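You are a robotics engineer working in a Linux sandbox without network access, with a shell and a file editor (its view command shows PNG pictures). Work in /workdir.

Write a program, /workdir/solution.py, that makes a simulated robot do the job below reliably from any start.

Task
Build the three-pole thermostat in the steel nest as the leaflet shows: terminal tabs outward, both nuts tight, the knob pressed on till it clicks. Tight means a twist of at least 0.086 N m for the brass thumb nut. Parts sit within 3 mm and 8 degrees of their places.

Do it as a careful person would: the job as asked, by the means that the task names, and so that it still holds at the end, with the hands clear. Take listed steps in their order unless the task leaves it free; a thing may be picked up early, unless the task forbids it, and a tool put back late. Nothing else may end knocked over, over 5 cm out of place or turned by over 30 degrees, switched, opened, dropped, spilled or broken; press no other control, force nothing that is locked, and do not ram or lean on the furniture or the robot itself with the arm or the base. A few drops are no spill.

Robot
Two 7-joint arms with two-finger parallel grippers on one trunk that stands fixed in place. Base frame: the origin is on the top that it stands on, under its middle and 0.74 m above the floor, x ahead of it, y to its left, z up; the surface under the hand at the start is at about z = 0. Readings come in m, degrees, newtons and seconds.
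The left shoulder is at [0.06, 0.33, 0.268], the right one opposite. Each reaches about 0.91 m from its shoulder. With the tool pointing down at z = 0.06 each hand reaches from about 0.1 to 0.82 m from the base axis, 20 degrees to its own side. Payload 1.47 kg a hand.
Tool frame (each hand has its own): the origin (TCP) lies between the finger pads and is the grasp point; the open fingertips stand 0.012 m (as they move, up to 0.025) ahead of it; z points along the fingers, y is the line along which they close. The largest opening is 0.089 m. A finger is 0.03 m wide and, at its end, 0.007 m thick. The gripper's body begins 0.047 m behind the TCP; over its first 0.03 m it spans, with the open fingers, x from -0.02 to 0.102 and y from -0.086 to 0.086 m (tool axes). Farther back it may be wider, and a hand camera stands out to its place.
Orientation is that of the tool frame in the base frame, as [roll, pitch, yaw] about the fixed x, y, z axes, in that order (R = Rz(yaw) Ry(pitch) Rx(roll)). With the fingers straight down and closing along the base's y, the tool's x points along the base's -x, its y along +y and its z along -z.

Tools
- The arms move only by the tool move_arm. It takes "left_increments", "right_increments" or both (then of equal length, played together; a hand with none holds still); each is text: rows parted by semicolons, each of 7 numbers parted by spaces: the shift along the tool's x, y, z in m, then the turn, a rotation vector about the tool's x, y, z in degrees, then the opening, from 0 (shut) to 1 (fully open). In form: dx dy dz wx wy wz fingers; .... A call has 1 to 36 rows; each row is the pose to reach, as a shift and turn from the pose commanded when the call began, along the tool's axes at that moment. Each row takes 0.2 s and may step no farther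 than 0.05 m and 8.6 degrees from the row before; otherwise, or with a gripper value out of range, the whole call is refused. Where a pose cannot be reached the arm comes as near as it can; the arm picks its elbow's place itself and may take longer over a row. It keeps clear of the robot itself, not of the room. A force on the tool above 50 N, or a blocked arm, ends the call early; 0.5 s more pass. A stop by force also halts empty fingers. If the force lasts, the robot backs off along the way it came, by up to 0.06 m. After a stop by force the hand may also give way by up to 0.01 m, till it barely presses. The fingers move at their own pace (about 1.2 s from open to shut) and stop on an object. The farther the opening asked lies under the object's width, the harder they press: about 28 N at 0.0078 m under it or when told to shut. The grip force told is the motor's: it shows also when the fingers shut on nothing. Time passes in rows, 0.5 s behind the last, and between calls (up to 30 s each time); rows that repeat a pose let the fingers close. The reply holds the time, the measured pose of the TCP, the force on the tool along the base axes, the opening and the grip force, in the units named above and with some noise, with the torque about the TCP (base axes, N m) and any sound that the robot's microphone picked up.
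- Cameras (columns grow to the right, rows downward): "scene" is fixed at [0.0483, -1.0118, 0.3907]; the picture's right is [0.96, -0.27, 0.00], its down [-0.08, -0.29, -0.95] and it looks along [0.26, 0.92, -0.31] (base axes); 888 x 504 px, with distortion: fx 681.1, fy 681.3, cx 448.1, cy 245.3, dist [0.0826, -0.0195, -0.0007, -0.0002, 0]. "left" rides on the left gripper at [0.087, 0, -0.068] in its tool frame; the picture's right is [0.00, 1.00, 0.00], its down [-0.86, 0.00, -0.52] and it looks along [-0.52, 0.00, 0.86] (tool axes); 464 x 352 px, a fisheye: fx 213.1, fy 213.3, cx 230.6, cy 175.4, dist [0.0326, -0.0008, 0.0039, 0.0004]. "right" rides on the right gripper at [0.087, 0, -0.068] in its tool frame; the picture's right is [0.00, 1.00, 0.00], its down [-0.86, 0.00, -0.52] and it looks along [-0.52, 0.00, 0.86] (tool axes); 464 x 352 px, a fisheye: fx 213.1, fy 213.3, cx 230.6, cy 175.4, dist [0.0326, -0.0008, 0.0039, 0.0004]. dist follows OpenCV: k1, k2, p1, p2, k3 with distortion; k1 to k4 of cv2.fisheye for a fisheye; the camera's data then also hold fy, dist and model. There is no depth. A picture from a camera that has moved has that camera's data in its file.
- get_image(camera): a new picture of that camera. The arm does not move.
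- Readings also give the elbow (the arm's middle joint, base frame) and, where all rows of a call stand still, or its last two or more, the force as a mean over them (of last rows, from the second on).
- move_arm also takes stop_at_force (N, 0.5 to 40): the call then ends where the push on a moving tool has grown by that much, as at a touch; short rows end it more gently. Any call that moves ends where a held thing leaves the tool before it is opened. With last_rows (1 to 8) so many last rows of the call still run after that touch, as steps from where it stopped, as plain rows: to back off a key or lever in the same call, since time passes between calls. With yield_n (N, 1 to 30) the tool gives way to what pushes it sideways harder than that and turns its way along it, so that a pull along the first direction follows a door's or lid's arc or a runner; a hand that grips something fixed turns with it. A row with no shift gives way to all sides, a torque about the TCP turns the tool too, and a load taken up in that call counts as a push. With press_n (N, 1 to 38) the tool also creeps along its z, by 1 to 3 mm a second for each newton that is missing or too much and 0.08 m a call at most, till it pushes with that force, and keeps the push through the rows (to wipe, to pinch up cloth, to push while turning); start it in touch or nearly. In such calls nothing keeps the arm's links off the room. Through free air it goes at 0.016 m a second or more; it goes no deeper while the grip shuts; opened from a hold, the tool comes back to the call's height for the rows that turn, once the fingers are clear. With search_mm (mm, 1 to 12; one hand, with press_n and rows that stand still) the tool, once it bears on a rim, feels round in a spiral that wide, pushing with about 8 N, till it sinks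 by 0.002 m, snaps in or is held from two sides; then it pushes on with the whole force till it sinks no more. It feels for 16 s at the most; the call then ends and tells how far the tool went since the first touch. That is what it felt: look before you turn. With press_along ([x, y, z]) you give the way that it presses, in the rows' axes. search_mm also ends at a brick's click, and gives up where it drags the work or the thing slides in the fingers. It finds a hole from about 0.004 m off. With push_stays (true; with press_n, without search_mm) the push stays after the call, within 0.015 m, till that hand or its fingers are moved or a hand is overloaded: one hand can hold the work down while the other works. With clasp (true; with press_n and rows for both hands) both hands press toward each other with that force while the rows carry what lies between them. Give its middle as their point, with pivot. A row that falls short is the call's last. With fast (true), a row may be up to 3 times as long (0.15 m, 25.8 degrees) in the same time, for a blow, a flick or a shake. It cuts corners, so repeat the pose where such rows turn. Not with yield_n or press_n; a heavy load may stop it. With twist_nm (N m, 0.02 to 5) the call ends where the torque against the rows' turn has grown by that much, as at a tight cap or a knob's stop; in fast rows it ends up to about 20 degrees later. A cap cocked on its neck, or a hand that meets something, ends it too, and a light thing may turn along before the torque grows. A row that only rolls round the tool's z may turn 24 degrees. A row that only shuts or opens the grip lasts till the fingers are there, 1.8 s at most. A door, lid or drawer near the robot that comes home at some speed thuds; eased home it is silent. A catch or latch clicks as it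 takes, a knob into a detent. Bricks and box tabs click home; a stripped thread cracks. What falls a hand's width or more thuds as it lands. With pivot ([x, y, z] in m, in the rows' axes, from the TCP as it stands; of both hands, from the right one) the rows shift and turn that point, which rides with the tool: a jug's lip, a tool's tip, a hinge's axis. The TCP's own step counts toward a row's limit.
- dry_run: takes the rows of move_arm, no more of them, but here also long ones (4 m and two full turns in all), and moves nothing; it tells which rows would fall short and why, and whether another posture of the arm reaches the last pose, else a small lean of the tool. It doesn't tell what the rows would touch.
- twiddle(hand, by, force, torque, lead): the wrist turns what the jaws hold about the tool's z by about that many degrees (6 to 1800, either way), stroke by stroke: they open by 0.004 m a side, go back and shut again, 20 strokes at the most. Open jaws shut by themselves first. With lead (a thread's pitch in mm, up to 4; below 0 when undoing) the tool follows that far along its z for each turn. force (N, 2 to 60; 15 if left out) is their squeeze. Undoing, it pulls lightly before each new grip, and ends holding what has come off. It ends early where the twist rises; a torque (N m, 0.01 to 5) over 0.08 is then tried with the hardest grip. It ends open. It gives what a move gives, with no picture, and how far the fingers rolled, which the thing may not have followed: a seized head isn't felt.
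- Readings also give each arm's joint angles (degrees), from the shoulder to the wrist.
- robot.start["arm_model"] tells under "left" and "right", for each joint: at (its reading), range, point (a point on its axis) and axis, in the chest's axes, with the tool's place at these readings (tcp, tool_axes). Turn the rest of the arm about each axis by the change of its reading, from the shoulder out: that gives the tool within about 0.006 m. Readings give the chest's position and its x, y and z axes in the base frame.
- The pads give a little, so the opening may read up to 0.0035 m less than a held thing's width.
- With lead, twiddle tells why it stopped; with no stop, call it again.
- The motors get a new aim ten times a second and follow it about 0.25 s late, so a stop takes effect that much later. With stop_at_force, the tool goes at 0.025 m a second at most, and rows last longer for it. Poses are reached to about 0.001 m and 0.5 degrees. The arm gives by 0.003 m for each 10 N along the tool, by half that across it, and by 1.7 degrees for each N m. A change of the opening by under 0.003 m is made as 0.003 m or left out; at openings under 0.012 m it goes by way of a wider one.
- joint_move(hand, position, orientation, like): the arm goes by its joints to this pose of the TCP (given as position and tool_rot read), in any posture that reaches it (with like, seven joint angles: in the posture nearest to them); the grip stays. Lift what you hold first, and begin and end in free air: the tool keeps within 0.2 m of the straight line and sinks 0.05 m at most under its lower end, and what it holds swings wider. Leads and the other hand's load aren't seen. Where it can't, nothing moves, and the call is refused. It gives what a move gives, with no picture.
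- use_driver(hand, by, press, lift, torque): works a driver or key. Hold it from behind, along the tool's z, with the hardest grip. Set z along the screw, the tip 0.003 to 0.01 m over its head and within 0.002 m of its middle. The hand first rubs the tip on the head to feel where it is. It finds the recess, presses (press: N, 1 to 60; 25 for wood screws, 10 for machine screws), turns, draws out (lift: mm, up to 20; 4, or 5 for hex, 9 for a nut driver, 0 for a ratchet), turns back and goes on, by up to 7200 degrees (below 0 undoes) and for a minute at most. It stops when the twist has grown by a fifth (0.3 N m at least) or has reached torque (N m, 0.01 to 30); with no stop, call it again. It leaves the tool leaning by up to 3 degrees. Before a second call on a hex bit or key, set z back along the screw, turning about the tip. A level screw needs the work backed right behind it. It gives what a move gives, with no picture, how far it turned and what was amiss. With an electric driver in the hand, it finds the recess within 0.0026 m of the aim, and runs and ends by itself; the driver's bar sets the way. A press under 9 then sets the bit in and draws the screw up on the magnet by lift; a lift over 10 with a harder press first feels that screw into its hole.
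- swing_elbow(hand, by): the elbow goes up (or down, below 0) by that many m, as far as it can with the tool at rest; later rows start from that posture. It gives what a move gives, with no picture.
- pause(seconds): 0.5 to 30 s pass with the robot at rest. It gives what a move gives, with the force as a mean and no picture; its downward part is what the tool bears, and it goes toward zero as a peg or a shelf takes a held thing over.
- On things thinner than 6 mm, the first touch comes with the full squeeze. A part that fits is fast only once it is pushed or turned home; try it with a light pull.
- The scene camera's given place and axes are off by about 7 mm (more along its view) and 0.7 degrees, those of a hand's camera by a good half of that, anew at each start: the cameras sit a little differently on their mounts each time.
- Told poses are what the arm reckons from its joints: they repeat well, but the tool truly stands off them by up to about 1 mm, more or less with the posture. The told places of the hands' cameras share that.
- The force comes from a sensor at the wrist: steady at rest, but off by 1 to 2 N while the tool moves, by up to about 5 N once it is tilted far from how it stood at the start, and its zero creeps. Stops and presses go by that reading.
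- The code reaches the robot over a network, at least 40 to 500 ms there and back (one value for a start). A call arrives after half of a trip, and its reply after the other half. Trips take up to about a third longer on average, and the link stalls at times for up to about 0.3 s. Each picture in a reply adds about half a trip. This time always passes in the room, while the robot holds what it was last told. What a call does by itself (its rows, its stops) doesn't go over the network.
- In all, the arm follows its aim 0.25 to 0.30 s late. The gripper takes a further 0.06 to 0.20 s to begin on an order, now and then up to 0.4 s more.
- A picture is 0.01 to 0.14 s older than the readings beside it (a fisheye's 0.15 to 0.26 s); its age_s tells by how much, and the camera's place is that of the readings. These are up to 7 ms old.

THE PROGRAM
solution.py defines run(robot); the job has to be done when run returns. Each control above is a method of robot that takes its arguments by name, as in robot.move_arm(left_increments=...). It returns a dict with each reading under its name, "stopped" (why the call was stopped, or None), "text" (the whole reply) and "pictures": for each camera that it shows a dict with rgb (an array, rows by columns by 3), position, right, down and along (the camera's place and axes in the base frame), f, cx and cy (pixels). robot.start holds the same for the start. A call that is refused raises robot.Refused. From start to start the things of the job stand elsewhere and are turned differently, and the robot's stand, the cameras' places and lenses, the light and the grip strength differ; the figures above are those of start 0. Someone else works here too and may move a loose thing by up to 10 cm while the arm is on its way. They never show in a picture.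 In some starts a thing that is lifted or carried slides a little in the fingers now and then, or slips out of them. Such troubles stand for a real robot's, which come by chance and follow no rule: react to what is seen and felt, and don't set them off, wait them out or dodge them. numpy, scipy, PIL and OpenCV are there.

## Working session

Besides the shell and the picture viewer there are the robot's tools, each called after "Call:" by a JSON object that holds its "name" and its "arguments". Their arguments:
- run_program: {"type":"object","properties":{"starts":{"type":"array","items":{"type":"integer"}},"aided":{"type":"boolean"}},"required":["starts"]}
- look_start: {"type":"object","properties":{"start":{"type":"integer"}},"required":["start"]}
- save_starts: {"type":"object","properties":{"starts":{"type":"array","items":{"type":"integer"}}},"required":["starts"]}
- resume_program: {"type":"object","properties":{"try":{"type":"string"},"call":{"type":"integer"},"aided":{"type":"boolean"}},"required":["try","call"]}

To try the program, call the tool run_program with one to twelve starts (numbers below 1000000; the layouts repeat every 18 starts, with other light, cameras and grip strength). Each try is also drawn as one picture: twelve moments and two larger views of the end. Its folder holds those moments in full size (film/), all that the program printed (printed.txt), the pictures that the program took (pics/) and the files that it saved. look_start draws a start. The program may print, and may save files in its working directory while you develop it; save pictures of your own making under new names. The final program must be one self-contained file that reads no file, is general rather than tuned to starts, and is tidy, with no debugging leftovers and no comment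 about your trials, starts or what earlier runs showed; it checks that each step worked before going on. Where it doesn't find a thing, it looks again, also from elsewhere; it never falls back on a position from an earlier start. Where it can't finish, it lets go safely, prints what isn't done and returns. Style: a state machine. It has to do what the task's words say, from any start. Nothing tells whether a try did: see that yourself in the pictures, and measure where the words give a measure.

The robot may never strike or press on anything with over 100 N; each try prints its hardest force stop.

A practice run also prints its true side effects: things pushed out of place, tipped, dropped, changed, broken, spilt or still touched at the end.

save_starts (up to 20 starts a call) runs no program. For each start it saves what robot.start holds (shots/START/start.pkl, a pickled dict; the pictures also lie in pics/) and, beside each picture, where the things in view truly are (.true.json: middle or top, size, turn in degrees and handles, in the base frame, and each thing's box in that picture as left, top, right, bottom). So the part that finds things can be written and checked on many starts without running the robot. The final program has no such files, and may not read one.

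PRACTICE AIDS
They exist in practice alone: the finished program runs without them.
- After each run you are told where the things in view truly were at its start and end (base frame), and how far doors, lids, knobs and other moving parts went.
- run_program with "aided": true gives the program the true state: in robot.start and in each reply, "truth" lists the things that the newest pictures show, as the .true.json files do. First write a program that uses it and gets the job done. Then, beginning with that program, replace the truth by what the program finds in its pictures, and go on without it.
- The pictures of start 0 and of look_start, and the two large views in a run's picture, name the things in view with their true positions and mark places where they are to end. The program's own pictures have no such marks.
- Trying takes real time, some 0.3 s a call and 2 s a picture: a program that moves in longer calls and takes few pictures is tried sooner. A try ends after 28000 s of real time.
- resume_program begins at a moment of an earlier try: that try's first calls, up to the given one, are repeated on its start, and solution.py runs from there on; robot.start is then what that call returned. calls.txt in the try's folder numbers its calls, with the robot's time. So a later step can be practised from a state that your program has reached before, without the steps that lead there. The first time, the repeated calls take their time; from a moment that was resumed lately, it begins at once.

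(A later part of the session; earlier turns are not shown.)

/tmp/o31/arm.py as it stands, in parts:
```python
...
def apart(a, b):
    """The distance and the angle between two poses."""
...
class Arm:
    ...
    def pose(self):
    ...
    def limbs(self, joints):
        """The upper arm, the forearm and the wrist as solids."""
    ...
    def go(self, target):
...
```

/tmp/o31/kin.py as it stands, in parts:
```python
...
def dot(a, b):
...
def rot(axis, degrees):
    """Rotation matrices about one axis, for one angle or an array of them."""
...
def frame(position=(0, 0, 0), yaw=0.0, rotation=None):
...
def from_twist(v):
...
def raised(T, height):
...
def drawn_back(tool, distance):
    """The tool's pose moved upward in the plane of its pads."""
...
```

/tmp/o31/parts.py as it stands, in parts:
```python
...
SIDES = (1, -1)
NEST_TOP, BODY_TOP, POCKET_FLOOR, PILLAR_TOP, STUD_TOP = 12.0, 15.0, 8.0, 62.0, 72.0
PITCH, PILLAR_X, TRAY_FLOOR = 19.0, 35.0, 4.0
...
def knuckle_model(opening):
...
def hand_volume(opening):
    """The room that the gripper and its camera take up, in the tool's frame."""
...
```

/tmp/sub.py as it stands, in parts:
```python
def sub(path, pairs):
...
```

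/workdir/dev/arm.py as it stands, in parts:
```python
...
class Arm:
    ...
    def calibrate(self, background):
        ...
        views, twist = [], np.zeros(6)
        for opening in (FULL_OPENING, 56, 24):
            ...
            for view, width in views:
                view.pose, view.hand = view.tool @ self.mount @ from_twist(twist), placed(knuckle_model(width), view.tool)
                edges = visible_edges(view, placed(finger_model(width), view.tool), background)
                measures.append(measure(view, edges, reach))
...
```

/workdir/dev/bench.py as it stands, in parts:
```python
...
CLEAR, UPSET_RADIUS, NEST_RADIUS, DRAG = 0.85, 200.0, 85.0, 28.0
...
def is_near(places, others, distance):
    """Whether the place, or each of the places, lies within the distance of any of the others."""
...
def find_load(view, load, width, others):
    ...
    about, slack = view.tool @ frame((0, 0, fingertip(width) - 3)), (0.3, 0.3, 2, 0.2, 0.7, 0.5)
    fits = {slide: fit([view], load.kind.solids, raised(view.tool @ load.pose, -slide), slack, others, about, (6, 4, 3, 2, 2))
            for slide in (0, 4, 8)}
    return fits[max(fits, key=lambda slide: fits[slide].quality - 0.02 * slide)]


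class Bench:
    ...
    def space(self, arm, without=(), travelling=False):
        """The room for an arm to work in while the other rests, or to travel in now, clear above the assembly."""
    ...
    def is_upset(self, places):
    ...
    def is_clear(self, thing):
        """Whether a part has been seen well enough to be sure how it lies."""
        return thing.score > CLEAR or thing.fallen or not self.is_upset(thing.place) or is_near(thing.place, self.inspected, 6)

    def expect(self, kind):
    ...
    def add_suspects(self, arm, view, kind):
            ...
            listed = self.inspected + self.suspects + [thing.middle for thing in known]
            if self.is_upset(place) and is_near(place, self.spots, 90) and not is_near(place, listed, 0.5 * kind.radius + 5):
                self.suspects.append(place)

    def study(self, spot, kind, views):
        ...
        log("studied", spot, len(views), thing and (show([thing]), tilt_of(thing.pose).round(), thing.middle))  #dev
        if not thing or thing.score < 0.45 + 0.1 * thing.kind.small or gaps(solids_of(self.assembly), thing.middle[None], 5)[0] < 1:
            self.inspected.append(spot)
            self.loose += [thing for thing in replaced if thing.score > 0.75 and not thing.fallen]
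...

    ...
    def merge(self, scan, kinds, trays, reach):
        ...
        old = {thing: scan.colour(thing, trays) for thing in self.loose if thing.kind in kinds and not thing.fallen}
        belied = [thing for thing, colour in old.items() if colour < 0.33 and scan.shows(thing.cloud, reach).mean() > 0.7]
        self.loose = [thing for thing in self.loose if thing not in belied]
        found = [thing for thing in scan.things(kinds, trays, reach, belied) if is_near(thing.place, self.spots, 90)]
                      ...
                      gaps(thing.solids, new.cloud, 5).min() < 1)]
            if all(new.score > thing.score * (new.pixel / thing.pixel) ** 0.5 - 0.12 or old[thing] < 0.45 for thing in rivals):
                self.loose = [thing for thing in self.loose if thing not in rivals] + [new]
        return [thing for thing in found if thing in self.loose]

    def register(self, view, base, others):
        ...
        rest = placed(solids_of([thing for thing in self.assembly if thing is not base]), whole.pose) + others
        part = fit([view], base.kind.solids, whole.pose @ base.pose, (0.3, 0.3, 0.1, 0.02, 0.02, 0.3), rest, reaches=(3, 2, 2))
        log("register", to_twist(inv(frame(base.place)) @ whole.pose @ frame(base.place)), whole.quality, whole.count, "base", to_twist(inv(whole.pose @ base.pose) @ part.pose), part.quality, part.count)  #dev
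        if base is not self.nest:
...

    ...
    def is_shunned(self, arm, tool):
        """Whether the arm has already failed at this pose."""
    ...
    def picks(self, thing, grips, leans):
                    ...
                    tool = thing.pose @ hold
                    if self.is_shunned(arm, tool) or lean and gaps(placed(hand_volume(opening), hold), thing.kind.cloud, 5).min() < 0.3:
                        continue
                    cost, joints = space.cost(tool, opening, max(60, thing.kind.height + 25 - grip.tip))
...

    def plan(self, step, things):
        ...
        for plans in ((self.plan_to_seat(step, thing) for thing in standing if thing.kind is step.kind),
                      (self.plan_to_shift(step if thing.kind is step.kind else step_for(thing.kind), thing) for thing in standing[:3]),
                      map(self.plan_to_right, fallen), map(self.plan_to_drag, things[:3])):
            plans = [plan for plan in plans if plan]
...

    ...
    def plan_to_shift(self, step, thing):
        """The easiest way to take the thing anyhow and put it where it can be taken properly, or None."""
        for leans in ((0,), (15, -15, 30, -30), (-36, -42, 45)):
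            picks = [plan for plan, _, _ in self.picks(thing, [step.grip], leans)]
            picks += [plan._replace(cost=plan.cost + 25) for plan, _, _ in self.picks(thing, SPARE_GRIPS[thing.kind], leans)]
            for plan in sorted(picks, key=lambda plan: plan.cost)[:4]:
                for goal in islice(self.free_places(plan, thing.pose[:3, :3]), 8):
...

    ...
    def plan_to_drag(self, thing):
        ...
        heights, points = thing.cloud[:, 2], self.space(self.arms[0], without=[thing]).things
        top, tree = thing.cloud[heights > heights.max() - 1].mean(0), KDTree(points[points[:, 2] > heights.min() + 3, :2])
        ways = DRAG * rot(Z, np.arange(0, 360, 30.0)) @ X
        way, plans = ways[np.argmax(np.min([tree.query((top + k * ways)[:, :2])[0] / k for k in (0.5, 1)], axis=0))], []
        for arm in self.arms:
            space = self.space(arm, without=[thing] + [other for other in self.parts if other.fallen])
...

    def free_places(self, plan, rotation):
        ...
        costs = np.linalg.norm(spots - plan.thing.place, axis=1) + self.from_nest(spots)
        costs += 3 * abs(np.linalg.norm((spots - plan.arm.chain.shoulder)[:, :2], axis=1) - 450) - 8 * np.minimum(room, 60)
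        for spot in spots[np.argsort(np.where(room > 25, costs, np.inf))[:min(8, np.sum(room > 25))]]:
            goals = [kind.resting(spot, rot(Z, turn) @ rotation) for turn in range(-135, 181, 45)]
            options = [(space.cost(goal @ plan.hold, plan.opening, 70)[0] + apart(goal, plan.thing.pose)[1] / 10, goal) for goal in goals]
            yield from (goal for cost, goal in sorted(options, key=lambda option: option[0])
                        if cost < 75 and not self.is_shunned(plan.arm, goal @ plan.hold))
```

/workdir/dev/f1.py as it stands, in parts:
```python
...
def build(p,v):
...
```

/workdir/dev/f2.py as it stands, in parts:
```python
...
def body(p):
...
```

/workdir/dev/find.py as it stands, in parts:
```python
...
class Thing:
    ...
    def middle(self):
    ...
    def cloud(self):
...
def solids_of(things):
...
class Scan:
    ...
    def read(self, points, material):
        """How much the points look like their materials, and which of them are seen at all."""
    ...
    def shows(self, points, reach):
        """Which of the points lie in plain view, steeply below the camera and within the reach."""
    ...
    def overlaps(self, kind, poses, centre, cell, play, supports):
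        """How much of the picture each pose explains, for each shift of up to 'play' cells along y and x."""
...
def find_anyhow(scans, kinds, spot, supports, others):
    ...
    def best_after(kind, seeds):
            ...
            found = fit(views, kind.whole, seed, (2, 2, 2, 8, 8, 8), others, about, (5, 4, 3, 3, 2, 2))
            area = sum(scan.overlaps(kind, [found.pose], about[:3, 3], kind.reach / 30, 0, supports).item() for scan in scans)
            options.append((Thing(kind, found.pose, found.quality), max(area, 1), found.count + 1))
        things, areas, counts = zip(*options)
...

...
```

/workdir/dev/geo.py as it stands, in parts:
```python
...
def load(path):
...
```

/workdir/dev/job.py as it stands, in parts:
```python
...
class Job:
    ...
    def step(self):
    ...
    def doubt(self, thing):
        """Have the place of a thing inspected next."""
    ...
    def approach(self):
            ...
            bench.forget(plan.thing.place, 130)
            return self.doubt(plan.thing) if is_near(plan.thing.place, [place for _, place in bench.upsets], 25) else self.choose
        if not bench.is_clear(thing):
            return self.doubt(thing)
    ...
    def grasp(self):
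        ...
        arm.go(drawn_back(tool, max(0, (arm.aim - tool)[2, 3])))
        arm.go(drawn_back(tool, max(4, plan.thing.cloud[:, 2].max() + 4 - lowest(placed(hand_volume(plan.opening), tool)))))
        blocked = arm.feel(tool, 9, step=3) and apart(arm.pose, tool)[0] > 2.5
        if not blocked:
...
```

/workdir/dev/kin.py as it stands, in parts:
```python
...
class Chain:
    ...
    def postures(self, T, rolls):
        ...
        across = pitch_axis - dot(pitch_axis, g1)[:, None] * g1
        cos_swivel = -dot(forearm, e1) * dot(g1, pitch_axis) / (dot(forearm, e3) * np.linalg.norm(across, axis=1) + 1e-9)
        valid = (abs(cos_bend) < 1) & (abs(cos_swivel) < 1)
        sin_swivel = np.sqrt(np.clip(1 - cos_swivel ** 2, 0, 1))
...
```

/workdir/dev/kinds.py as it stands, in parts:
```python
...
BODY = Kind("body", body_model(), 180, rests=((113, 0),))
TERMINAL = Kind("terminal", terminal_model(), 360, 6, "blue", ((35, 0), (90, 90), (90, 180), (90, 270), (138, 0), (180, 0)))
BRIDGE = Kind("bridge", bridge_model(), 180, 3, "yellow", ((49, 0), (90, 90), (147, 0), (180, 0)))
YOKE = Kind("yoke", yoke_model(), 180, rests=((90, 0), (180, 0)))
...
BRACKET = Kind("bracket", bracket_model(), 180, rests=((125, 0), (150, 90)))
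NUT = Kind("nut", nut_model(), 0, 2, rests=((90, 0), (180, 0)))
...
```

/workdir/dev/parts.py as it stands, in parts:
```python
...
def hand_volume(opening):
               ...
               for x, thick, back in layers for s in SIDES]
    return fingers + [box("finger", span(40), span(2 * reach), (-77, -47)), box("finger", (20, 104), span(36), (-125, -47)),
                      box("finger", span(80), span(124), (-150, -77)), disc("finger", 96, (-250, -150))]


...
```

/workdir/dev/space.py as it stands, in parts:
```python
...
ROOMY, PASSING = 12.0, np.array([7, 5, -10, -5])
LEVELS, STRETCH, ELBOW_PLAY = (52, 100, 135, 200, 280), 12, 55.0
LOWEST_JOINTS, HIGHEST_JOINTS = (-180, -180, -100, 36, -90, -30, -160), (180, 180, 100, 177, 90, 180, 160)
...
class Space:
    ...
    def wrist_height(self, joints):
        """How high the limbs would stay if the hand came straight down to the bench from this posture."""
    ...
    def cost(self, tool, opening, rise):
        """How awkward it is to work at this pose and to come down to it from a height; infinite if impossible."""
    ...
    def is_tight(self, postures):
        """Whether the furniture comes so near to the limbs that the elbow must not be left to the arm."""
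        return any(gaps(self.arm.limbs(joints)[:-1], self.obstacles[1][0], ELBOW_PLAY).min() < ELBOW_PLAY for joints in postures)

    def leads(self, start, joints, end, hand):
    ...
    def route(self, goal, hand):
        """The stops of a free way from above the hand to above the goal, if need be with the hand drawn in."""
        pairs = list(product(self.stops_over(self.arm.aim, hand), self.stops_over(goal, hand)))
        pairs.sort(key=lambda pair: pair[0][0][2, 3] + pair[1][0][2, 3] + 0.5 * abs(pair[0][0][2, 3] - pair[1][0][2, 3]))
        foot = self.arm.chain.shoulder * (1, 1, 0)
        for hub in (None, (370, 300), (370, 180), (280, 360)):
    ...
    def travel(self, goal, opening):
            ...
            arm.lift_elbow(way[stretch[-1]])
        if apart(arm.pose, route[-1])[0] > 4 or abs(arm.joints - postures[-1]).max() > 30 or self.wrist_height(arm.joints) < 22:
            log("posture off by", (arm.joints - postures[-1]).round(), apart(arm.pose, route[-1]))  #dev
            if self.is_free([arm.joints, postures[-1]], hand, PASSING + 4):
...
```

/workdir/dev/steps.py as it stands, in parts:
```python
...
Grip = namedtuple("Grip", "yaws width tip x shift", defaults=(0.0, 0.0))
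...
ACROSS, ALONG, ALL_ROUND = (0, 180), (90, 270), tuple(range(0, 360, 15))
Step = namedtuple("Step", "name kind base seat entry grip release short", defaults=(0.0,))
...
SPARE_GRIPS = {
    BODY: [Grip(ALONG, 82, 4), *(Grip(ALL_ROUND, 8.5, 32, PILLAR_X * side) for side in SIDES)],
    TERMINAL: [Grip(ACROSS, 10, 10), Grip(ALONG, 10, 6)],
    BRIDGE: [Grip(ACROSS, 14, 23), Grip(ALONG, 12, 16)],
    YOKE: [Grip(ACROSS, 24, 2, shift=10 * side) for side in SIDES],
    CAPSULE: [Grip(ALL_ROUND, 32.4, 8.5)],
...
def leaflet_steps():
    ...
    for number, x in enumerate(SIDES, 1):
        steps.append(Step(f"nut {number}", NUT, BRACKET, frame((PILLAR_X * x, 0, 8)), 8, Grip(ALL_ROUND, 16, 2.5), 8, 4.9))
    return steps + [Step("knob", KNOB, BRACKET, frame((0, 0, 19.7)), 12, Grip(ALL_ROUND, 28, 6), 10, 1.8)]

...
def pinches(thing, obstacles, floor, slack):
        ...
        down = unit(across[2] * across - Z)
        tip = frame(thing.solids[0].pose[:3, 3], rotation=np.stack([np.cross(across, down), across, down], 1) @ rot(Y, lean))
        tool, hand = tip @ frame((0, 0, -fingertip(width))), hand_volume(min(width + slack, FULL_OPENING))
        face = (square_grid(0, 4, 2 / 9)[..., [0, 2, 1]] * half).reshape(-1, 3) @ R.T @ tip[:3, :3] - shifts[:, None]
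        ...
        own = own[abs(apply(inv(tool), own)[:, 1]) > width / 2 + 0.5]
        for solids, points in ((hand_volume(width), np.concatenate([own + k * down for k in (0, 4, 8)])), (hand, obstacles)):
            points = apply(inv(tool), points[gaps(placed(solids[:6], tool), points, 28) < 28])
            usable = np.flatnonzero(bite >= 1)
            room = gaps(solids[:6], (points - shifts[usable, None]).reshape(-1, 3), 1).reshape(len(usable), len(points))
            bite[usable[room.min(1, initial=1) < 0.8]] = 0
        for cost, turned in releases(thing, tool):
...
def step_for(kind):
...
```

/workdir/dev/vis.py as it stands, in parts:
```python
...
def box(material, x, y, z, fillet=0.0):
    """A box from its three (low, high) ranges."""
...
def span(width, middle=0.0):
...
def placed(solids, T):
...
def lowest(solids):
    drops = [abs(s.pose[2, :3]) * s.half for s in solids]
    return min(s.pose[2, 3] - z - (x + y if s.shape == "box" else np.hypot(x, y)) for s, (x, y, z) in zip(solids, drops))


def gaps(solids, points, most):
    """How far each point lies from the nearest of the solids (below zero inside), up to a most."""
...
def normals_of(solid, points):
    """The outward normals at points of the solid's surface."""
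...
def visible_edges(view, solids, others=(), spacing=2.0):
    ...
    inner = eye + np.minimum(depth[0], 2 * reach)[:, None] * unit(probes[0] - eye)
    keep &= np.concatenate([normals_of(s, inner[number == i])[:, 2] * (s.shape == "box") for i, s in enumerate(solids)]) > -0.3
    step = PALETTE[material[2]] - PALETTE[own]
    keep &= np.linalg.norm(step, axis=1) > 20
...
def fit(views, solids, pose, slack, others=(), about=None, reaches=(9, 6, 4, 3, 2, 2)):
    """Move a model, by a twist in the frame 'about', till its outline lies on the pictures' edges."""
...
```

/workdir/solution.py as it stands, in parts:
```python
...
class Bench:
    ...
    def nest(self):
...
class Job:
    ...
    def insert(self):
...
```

```bash
cd /workdir/dev; PYTHONPATH=/tmp python - <<'E'
from sub import *
sub('kin.py',[("""        cos_swivel = -dot(forearm, e1) * dot(g1, pitch_axis) / (dot(forearm, e3) * np.linalg.norm(across, axis=1) + 1e-9)
""","""        lever = dot(forearm, e3) * np.linalg.norm(across, axis=1) + 1e-9
        cos_swivel = -dot(forearm, e1) * dot(g1, pitch_axis) / lever
""")])
sub('vis.py',[("""    drops = [abs(s.pose[2, :3]) * s.half for s in solids]
    return min(s.pose[2, 3] - z - (x + y if s.shape == "box" else np.hypot(x, y)) for s, (x, y, z) in zip(solids, drops))
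""","""    drops = [(solid, *abs(solid.pose[2, :3]) * solid.half) for solid in solids]
    return min(solid.pose[2, 3] - z - (x + y if solid.shape == "box" else np.hypot(x, y)) for solid, x, y, z in drops)
"""),
("""    keep &= np.concatenate([normals_of(s, inner[number == i])[:, 2] * (s.shape == "box") for i, s in enumerate(solids)]) > -0.3
""","""    upward = [normals_of(s, inner[number == i])[:, 2] * (s.shape == "box") for i, s in enumerate(solids)]
    keep &= np.concatenate(upward) > -0.3
""")])
sub('parts.py',[("""    return fingers + [box("finger", span(40), span(2 * reach), (-77, -47)), box("finger", (20, 104), span(36), (-125, -47)),
""","""    return fingers + [box("finger", span(40), span(2 * reach), (-77, -47)),
                      box("finger", (20, 104), span(36), (-125, -47)),
""")])
sub('find.py',[("""            area = sum(scan.overlaps(kind, [found.pose], about[:3, 3], kind.reach / 30, 0, supports).item() for scan in scans)
""","""            area = np.sum([scan.overlaps(kind, [found.pose], about[:3, 3], kind.reach / 30, 0, supports)
                           for scan in scans])
""")])
sub('kinds.py',[("""6, "blue", ((35, 0), (90, 90), (90, 180), (90, 270), (138, 0), (180, 0)))""","""6, "blue",
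                rests=((35, 0), (90, 90), (90, 180), (90, 270), (138, 0), (180, 0)))"""),
("""3, "yellow", ((49""","""3, "yellow", rests=((49""")])
sub('arm.py',[("""                view.pose, view.hand = view.tool @ self.mount @ from_twist(twist), placed(knuckle_model(width), view.tool)
""","""                view.pose = view.tool @ self.mount @ from_twist(twist)
                view.hand = placed(knuckle_model(width), view.tool)
""")])
sub('space.py',[("""LEVELS, STRETCH, ELBOW_PLAY = (52, 100, 135, 200, 280), 12, 55.0""","""LEVELS, STRETCH, LIMB_PLAY = (52, 100, 135, 200, 280), 12, (110, 90, 55, 55)"""),
("""        return any(gaps(self.arm.limbs(joints)[:-1], self.obstacles[1][0], ELBOW_PLAY).min() < ELBOW_PLAY for joints in postures)
""","""        return any(gaps([limb], self.obstacles[1][0], play).min() < play
                   for joints in postures for limb, play in zip(self.arm.limbs(joints), LIMB_PLAY))
"""),
("""        pairs.sort(key=lambda pair: pair[0][0][2, 3] + pair[1][0][2, 3] + 0.5 * abs(pair[0][0][2, 3] - pair[1][0][2, 3]))
""","""        pairs.sort(key=lambda pair: np.sort([stop[2, 3] for stop, _ in pair]) @ (1, 3))
"""),
("""        if apart(arm.pose, route[-1])[0] > 4 or abs(arm.joints - postures[-1]).max() > 30 or self.wrist_height(arm.joints) < 22:
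""","""        astray = apart(arm.pose, route[-1])[0] > 4 or abs(arm.joints - postures[-1]).max() > 30
        if astray or self.wrist_height(arm.joints) < 22:
""")])
sub('steps.py',[("""        steps.append(Step(f"nut {number}", NUT, BRACKET, frame((PILLAR_X * x, 0, 8)), 8, Grip(ALL_ROUND, 16, 2.5), 8, 4.9))
""","""        seat = frame((PILLAR_X * x, 0, 8))
        steps.append(Step(f"nut {number}", NUT, BRACKET, seat, 8, Grip(ALL_ROUND, 16, 2.5), 8, 4.9))
"""),
("""        tip = frame(thing.solids[0].pose[:3, 3], rotation=np.stack([np.cross(across, down), across, down], 1) @ rot(Y, lean))
""","""        axes = np.stack([np.cross(across, down), across, down], 1)
        tip = frame(thing.solids[0].pose[:3, 3], rotation=axes @ rot(Y, lean))
"""),
("""        for solids, points in ((hand_volume(width), np.concatenate([own + k * down for k in (0, 4, 8)])), (hand, obstacles)):
""","""        own = np.concatenate([own + k * down for k in (0, 4, 8)])
        for solids, points in ((hand_volume(width), own), (hand, obstacles)):
"""),
("""            room = gaps(solids[:6], (points - shifts[usable, None]).reshape(-1, 3), 1).reshape(len(usable), len(points))
""","""            room = gaps(solids[:6], (points - shifts[usable, None]).reshape(-1, 3), 1).reshape(len(usable), len(points))
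""")])
sub('bench.py',[("""    fits = {slide: fit([view], load.kind.solids, raised(view.tool @ load.pose, -slide), slack, others, about, (6, 4, 3, 2, 2))
""","""    held, reaches = view.tool @ load.pose, (6, 4, 3, 2, 2)
    fits = {slide: fit([view], load.kind.solids, raised(held, -slide), slack, others, about, reaches)
"""),
("""        return thing.score > CLEAR or thing.fallen or not self.is_upset(thing.place) or is_near(thing.place, self.inspected, 6)
""","""        return (thing.score > CLEAR or thing.fallen or not self.is_upset(thing.place)
                or is_near(thing.place, self.inspected, 6))
"""),
("""            if self.is_upset(place) and is_near(place, self.spots, 90) and not is_near(place, listed, 0.5 * kind.radius + 5):
""","""            is_new = not is_near(place, listed, 0.5 * kind.radius + 5)
            if is_new and self.is_upset(place) and is_near(place, self.spots, 90):
"""),
("""        if not thing or thing.score < 0.45 + 0.1 * thing.kind.small or gaps(solids_of(self.assembly), thing.middle[None], 5)[0] < 1:
""","""        if (not thing or thing.score < 0.45 + 0.1 * thing.kind.small
                or gaps(solids_of(self.assembly), thing.middle[None], 5)[0] < 1):
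"""),
("""        belied = [thing for thing, colour in old.items() if colour < 0.33 and scan.shows(thing.cloud, reach).mean() > 0.7]
""","""        belied = [thing for thing in old if old[thing] < 0.33 and scan.shows(thing.cloud, reach).mean() > 0.7]
"""),
("""            if all(new.score > thing.score * (new.pixel / thing.pixel) ** 0.5 - 0.12 or old[thing] < 0.45 for thing in rivals):
""","""            if all(new.score > thing.score * (new.pixel / thing.pixel) ** 0.5 - 0.12 or old[thing] < 0.45
                   for thing in rivals):
"""),
("""        part = fit([view], base.kind.solids, whole.pose @ base.pose, (0.3, 0.3, 0.1, 0.02, 0.02, 0.3), rest, reaches=(3, 2, 2))
""","""        play = 0.3, 0.3, 0.1, 0.02, 0.02, 0.3
        part = fit([view], base.kind.solids, whole.pose @ base.pose, play, rest, reaches=(3, 2, 2))
"""),
("""                    if self.is_shunned(arm, tool) or lean and gaps(placed(hand_volume(opening), hold), thing.kind.cloud, 5).min() < 0.3:
""","""                    grazes = lean and gaps(placed(hand_volume(opening), hold), thing.kind.cloud, 5).min() < 0.3
                    if grazes or self.is_shunned(arm, tool):
"""),
("""                      (self.plan_to_shift(step if thing.kind is step.kind else step_for(thing.kind), thing) for thing in standing[:3]),
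""","""                      (self.plan_to_shift(step, thing) for thing in standing[:3]),
"""),
("""        for leans in ((0,), (15, -15, 30, -30), (-36, -42, 45)):
            picks = [plan for plan, _, _ in self.picks(thing, [step.grip], leans)]
            picks += [plan._replace(cost=plan.cost + 25) for plan, _, _ in self.picks(thing, SPARE_GRIPS[thing.kind], leans)]
""","""        step = step if thing.kind is step.kind else step_for(thing.kind)
        for leans in ((0,), (15, -15, 30, -30), (-36, -42, 45)):
            picks = [plan._replace(cost=plan.cost + extra)
                     for grips, extra in (([step.grip], 0), (SPARE_GRIPS[thing.kind], 25))
                     for plan, _, _ in self.picks(thing, grips, leans)]
"""),
("""        way, plans = ways[np.argmax(np.min([tree.query((top + k * ways)[:, :2])[0] / k for k in (0.5, 1)], axis=0))], []
""","""        room = np.min([tree.query((top + k * ways)[:, :2])[0] / k for k in (0.5, 1)], axis=0)
        way, plans = ways[np.argmax(room)], []
"""),
("""        top, tree = thing.cloud[heights > heights.max() - 1].mean(0), KDTree(points[points[:, 2] > heights.min() + 3, :2])
""","""        top = thing.cloud[heights > heights.max() - 1].mean(0)
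        tree = KDTree(points[points[:, 2] > heights.min() + 3, :2])
"""),
("""        costs += 3 * abs(np.linalg.norm((spots - plan.arm.chain.shoulder)[:, :2], axis=1) - 450) - 8 * np.minimum(room, 60)
""","""        reach = np.linalg.norm((spots - plan.arm.chain.shoulder)[:, :2], axis=1)
        costs += 3 * abs(reach - 450) - 8 * np.minimum(room, 60)
"""),
("""            options = [(space.cost(goal @ plan.hold, plan.opening, 70)[0] + apart(goal, plan.thing.pose)[1] / 10, goal) for goal in goals]
""","""            options = [(space.cost(goal @ plan.hold, plan.opening, 70)[0] + apart(goal, plan.thing.pose)[1] / 10, goal)
                       for goal in goals]
""")])
sub('job.py',[("""            return self.doubt(plan.thing) if is_near(plan.thing.place, [place for _, place in bench.upsets], 25) else self.choose
""","""            has_fallen_here = is_near(plan.thing.place, [place for _, place in bench.upsets], 25)
            return self.doubt(plan.thing) if has_fallen_here else self.choose
"""),
("""        arm.go(drawn_back(tool, max(4, plan.thing.cloud[:, 2].max() + 4 - lowest(placed(hand_volume(plan.opening), tool)))))
""","""        depth = plan.thing.cloud[:, 2].max() - lowest(placed(hand_volume(plan.opening), tool))
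        arm.go(drawn_back(tool, max(0, depth) + 4))
""")])
E
python - <<'E'
for m in 'kin vis parts find kinds arm space steps bench job'.split():
    for i,l in enumerate(open('/workdir/dev/'+m+'.py').read().split('\n'),1):
        if len(l)>120 and not l.endswith('#dev'): print(m,i,len(l))
E
```

```text
(no output)
```

```bash
cd /workdir/dev; cat > build.py <<'E'
"""python build.py [final | exp MODULE]"""
import sys,re
mode=sys.argv[1] if len(sys.argv)>1 else 'dev'
mods='kin devlog vis parts find kinds arm space steps bench job'.split()
TITLES=dict(kin='Geometry and kinematics',vis='Solids, and fitting their outlines to pictures',parts='The shapes of the parts, the hand and the furniture',
  find='Finding things in a picture',arm='Moving one arm',space='Keeping clear of things',steps="The leaflet's steps and the grips for them",
  bench='What lies where, and how to fetch it',job='The job')
HEAD='''"""Build the three-pole thermostat in the steel nest.

The hand cameras find the nest, the leaflet and the parts by fitting models of their shapes to the pictures. Each part
is then fetched, lined up over its seat by sight, lowered into it by touch and checked, in the leaflet's order.
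The class Job at the end is the state machine. Lengths are in millimetres, angles in degrees, forces in newtons,
and poses are 4 x 4 matrices in the base frame.
"""
'''
if mode=='final': mods.remove('devlog')
if mode=='exp': mods.append(sys.argv[2])
imports=[];body=[]
for m in mods:
    keep=[]
    for l in open(f'/workdir/dev/{m}.py').read().split('\n'):
        if re.match(r'from \w+ import \*',l) or mode=='final' and l.endswith('#dev'): continue
        if re.match(r'(import |from \S+ import )',l):
            if l not in imports: imports.append(l)
            continue
        keep.append(l)
    text='\n'.join(keep).strip('\n')
    if m in TITLES: text=('# ---- %s '%TITLES[m]).ljust(120,'-')+'\n\n'+text
    body.append(text)
if mode=='final':
    imports=['from collections import Counter, namedtuple','from dataclasses import dataclass','from functools import cached_property','from itertools import islice, product','',
             'import cv2','import numpy as np','from scipy import ndimage','from scipy.spatial import KDTree','from scipy.spatial.transform import Rotation']
else: body.insert(0,'RESUME = None')
open(sys.argv[2] if mode=='final' and len(sys.argv)>2 else '/workdir/solution.py','w').write(HEAD+'\n'.join(imports)+'\n\n'+'\n\n\n'.join(body)+'\n')
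E
python build.py final /tmp/final.py; cat > /tmp/lint.py <<'E'
import ast,sys,builtins,collections,symtable
src=open(sys.argv[1]).read(); t=ast.parse(src)
used=collections.Counter()
for n in ast.walk(t):
    if isinstance(n,ast.Name) and isinstance(n.ctx,ast.Load): used[n.id]+=1
    if isinstance(n,ast.Attribute) and isinstance(n.ctx,ast.Load): used[n.attr]+=1
top=set()
for n in t.body:
    if isinstance(n,(ast.FunctionDef,ast.ClassDef)): 
        if n.name in top: print('dup',n.name)
        top.add(n.name)
    elif isinstance(n,ast.Assign):
        for x in n.targets:
            for y in ast.walk(x):
                if isinstance(y,ast.Name) and isinstance(y.ctx,ast.Store):
                    if y.id in top: print('dup',y.id)
                    top.add(y.id)
    elif isinstance(n,(ast.Import,ast.ImportFrom)):
        for a in n.names: top.add(a.asname or a.name)
print('unused top',[n for n in top if not used[n]])
print('unused methods',[f.name for c in t.body if isinstance(c,ast.ClassDef) for f in c.body if isinstance(f,ast.FunctionDef) and not used[f.name] and not f.name.startswith('__')])
print('unused attrs',{n.attr for n in ast.walk(t) if isinstance(n,ast.Attribute) and isinstance(n.ctx,ast.Store) and not used[n.attr]})
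def walk(s):
    for y in s.get_symbols():
        if y.is_global() and y.is_referenced() and y.get_name() not in top and not hasattr(builtins,y.get_name()): print('undefined',s.get_name(),y.get_name())
    for c in s.get_children(): walk(c)
walk(symtable.symtable(src,'f','exec'))
for f in ast.walk(t):
    if isinstance(f,ast.FunctionDef):
        st={n.id for n in ast.walk(f) if isinstance(n,ast.Name) and isinstance(n.ctx,ast.Store)}|{a.arg for a in f.args.args}
        ld={n.id for n in ast.walk(f) if isinstance(n,ast.Name) and isinstance(n.ctx,ast.Load)}
        if st-ld-{'_','self'}: print('unused local',f.name,st-ld-{'_','self'})
print('long',[i for i,l in enumerate(src.split('\n'),1) if len(l)>120],'lines',src.count('\n'))
print([l for l in src.split('\n') if '#' in l and not l.startswith('# ----')])
E
python /tmp/lint.py /tmp/final.py
```

```text
unused top ['PILLAR_TOP', 'BODY_TOP']
unused methods []
unused attrs {'__doc__'}
undefined top side
long [] lines 2296
['# Each material against the bench mat: log lightness, log red/green, log blue/green, then the spread of each.']
```

```bash
cd /workdir/dev; grep -ln "PILLAR_TOP\|BODY_TOP" *.py; sed -i 's/^NEST_TOP, BODY_TOP, POCKET_FLOOR, PILLAR_TOP, STUD_TOP = 12.0, 15.0, 8.0, 62.0, 72.0/NEST_TOP, POCKET_FLOOR, STUD_TOP = 12.0, 8.0, 72.0/' parts.py; python build.py final /tmp/final.py; python /tmp/lint.py /tmp/final.py; export OMP_NUM_THREADS=1; (timeout 500 python fake.py 3 4 7 > /tmp/f1.txt 2>&1 &) ; timeout 500 python fake.py 5 8 10 > /tmp/f2.txt 2>&1; sleep 20; cat /tmp/f1.txt /tmp/f2.txt | cut -c1-260
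```

```text
parts.py
unused top []
unused methods []
unused attrs {'__doc__'}
undefined top side
long [] lines 2296
['# Each material against the bench mat: log lightness, log red/green, log blue/green, then the spread of each.']
The thermostat is built.
3 t422 cpu105 sw67 swR56*shift(433,-189) swR8 teR47 teR30 teR42 teR27 teR44 teR25 brR17 brR29 brR29 yoR18 caR21 brR19 nuR8 nuR49*shift(274,51) nuR13 knL44*shift(233,-68) knL3
The thermostat is built.
4 t622 cpu70 sw21 swL7 teL38 teL28 teL39 teL27 teL37 teL27 brL14 brL25 brL25 yoR7 caR17 brL37*shift(220,-119) brL10 nuR41*shift(501,-358) nuR9 nuR49*shift(501,-398) nuR8 knR0
The thermostat is built.
5 t490 cpu61 sw54 swL32*shift(135,-133) swL24 teL39 teL28 teL38 teL29 teL37 teL26 brL27 brL45 brL43 yoL15 caL26 brR41*shift(455,-137) brR14 nuR7 nuR25*shift(455,-97) nuR9 knR1
The thermostat is built.
8 t568 cpu47 sw24 swL92*shift(487,256) swL11 teL34 teR39 teR32 teR43 teR36 teR45 brR24 brR39 brR39 yoR19 caR13 brL40 nuR12 nuR77 knR4
The thermostat is built.
10 t679 cpu60 sw27 swL71*shift(485,404) swL11 teR44 teR36 teR49 teR28*shift(207,82) teR30 teR56*shift(207,82) teR43 teR60*shift(207,82) teR29 brR25 brR42 brL28 yoL10 caL23 brR80*shift(491,-395) brR14 nuR9 nuR16 knL17
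```

```bash
cd /workdir/dev; cat /tmp/f1.txt | tail -1 | cut -c1-200; python build.py; mkdir -p ../old/v045; cp kin.py devlog.py vis.py parts.py find.py kinds.py arm.py space.py steps.py bench.py job.py build.py ../old/v045/; python -c "import ast;ast.parse(open('/workdir/solution.py').read())"
```

```text
4 t622 cpu70 sw21 swL7 teL38 teL28 teL39 teL27 teL37 teL27 brL14 brL25 brL25 yoR7 caR17 brL37*shift(220,-119) brL10 nuR41*shift(501,-358) nuR9 nuR49*shift(501,-398) nuR8 knR0
```

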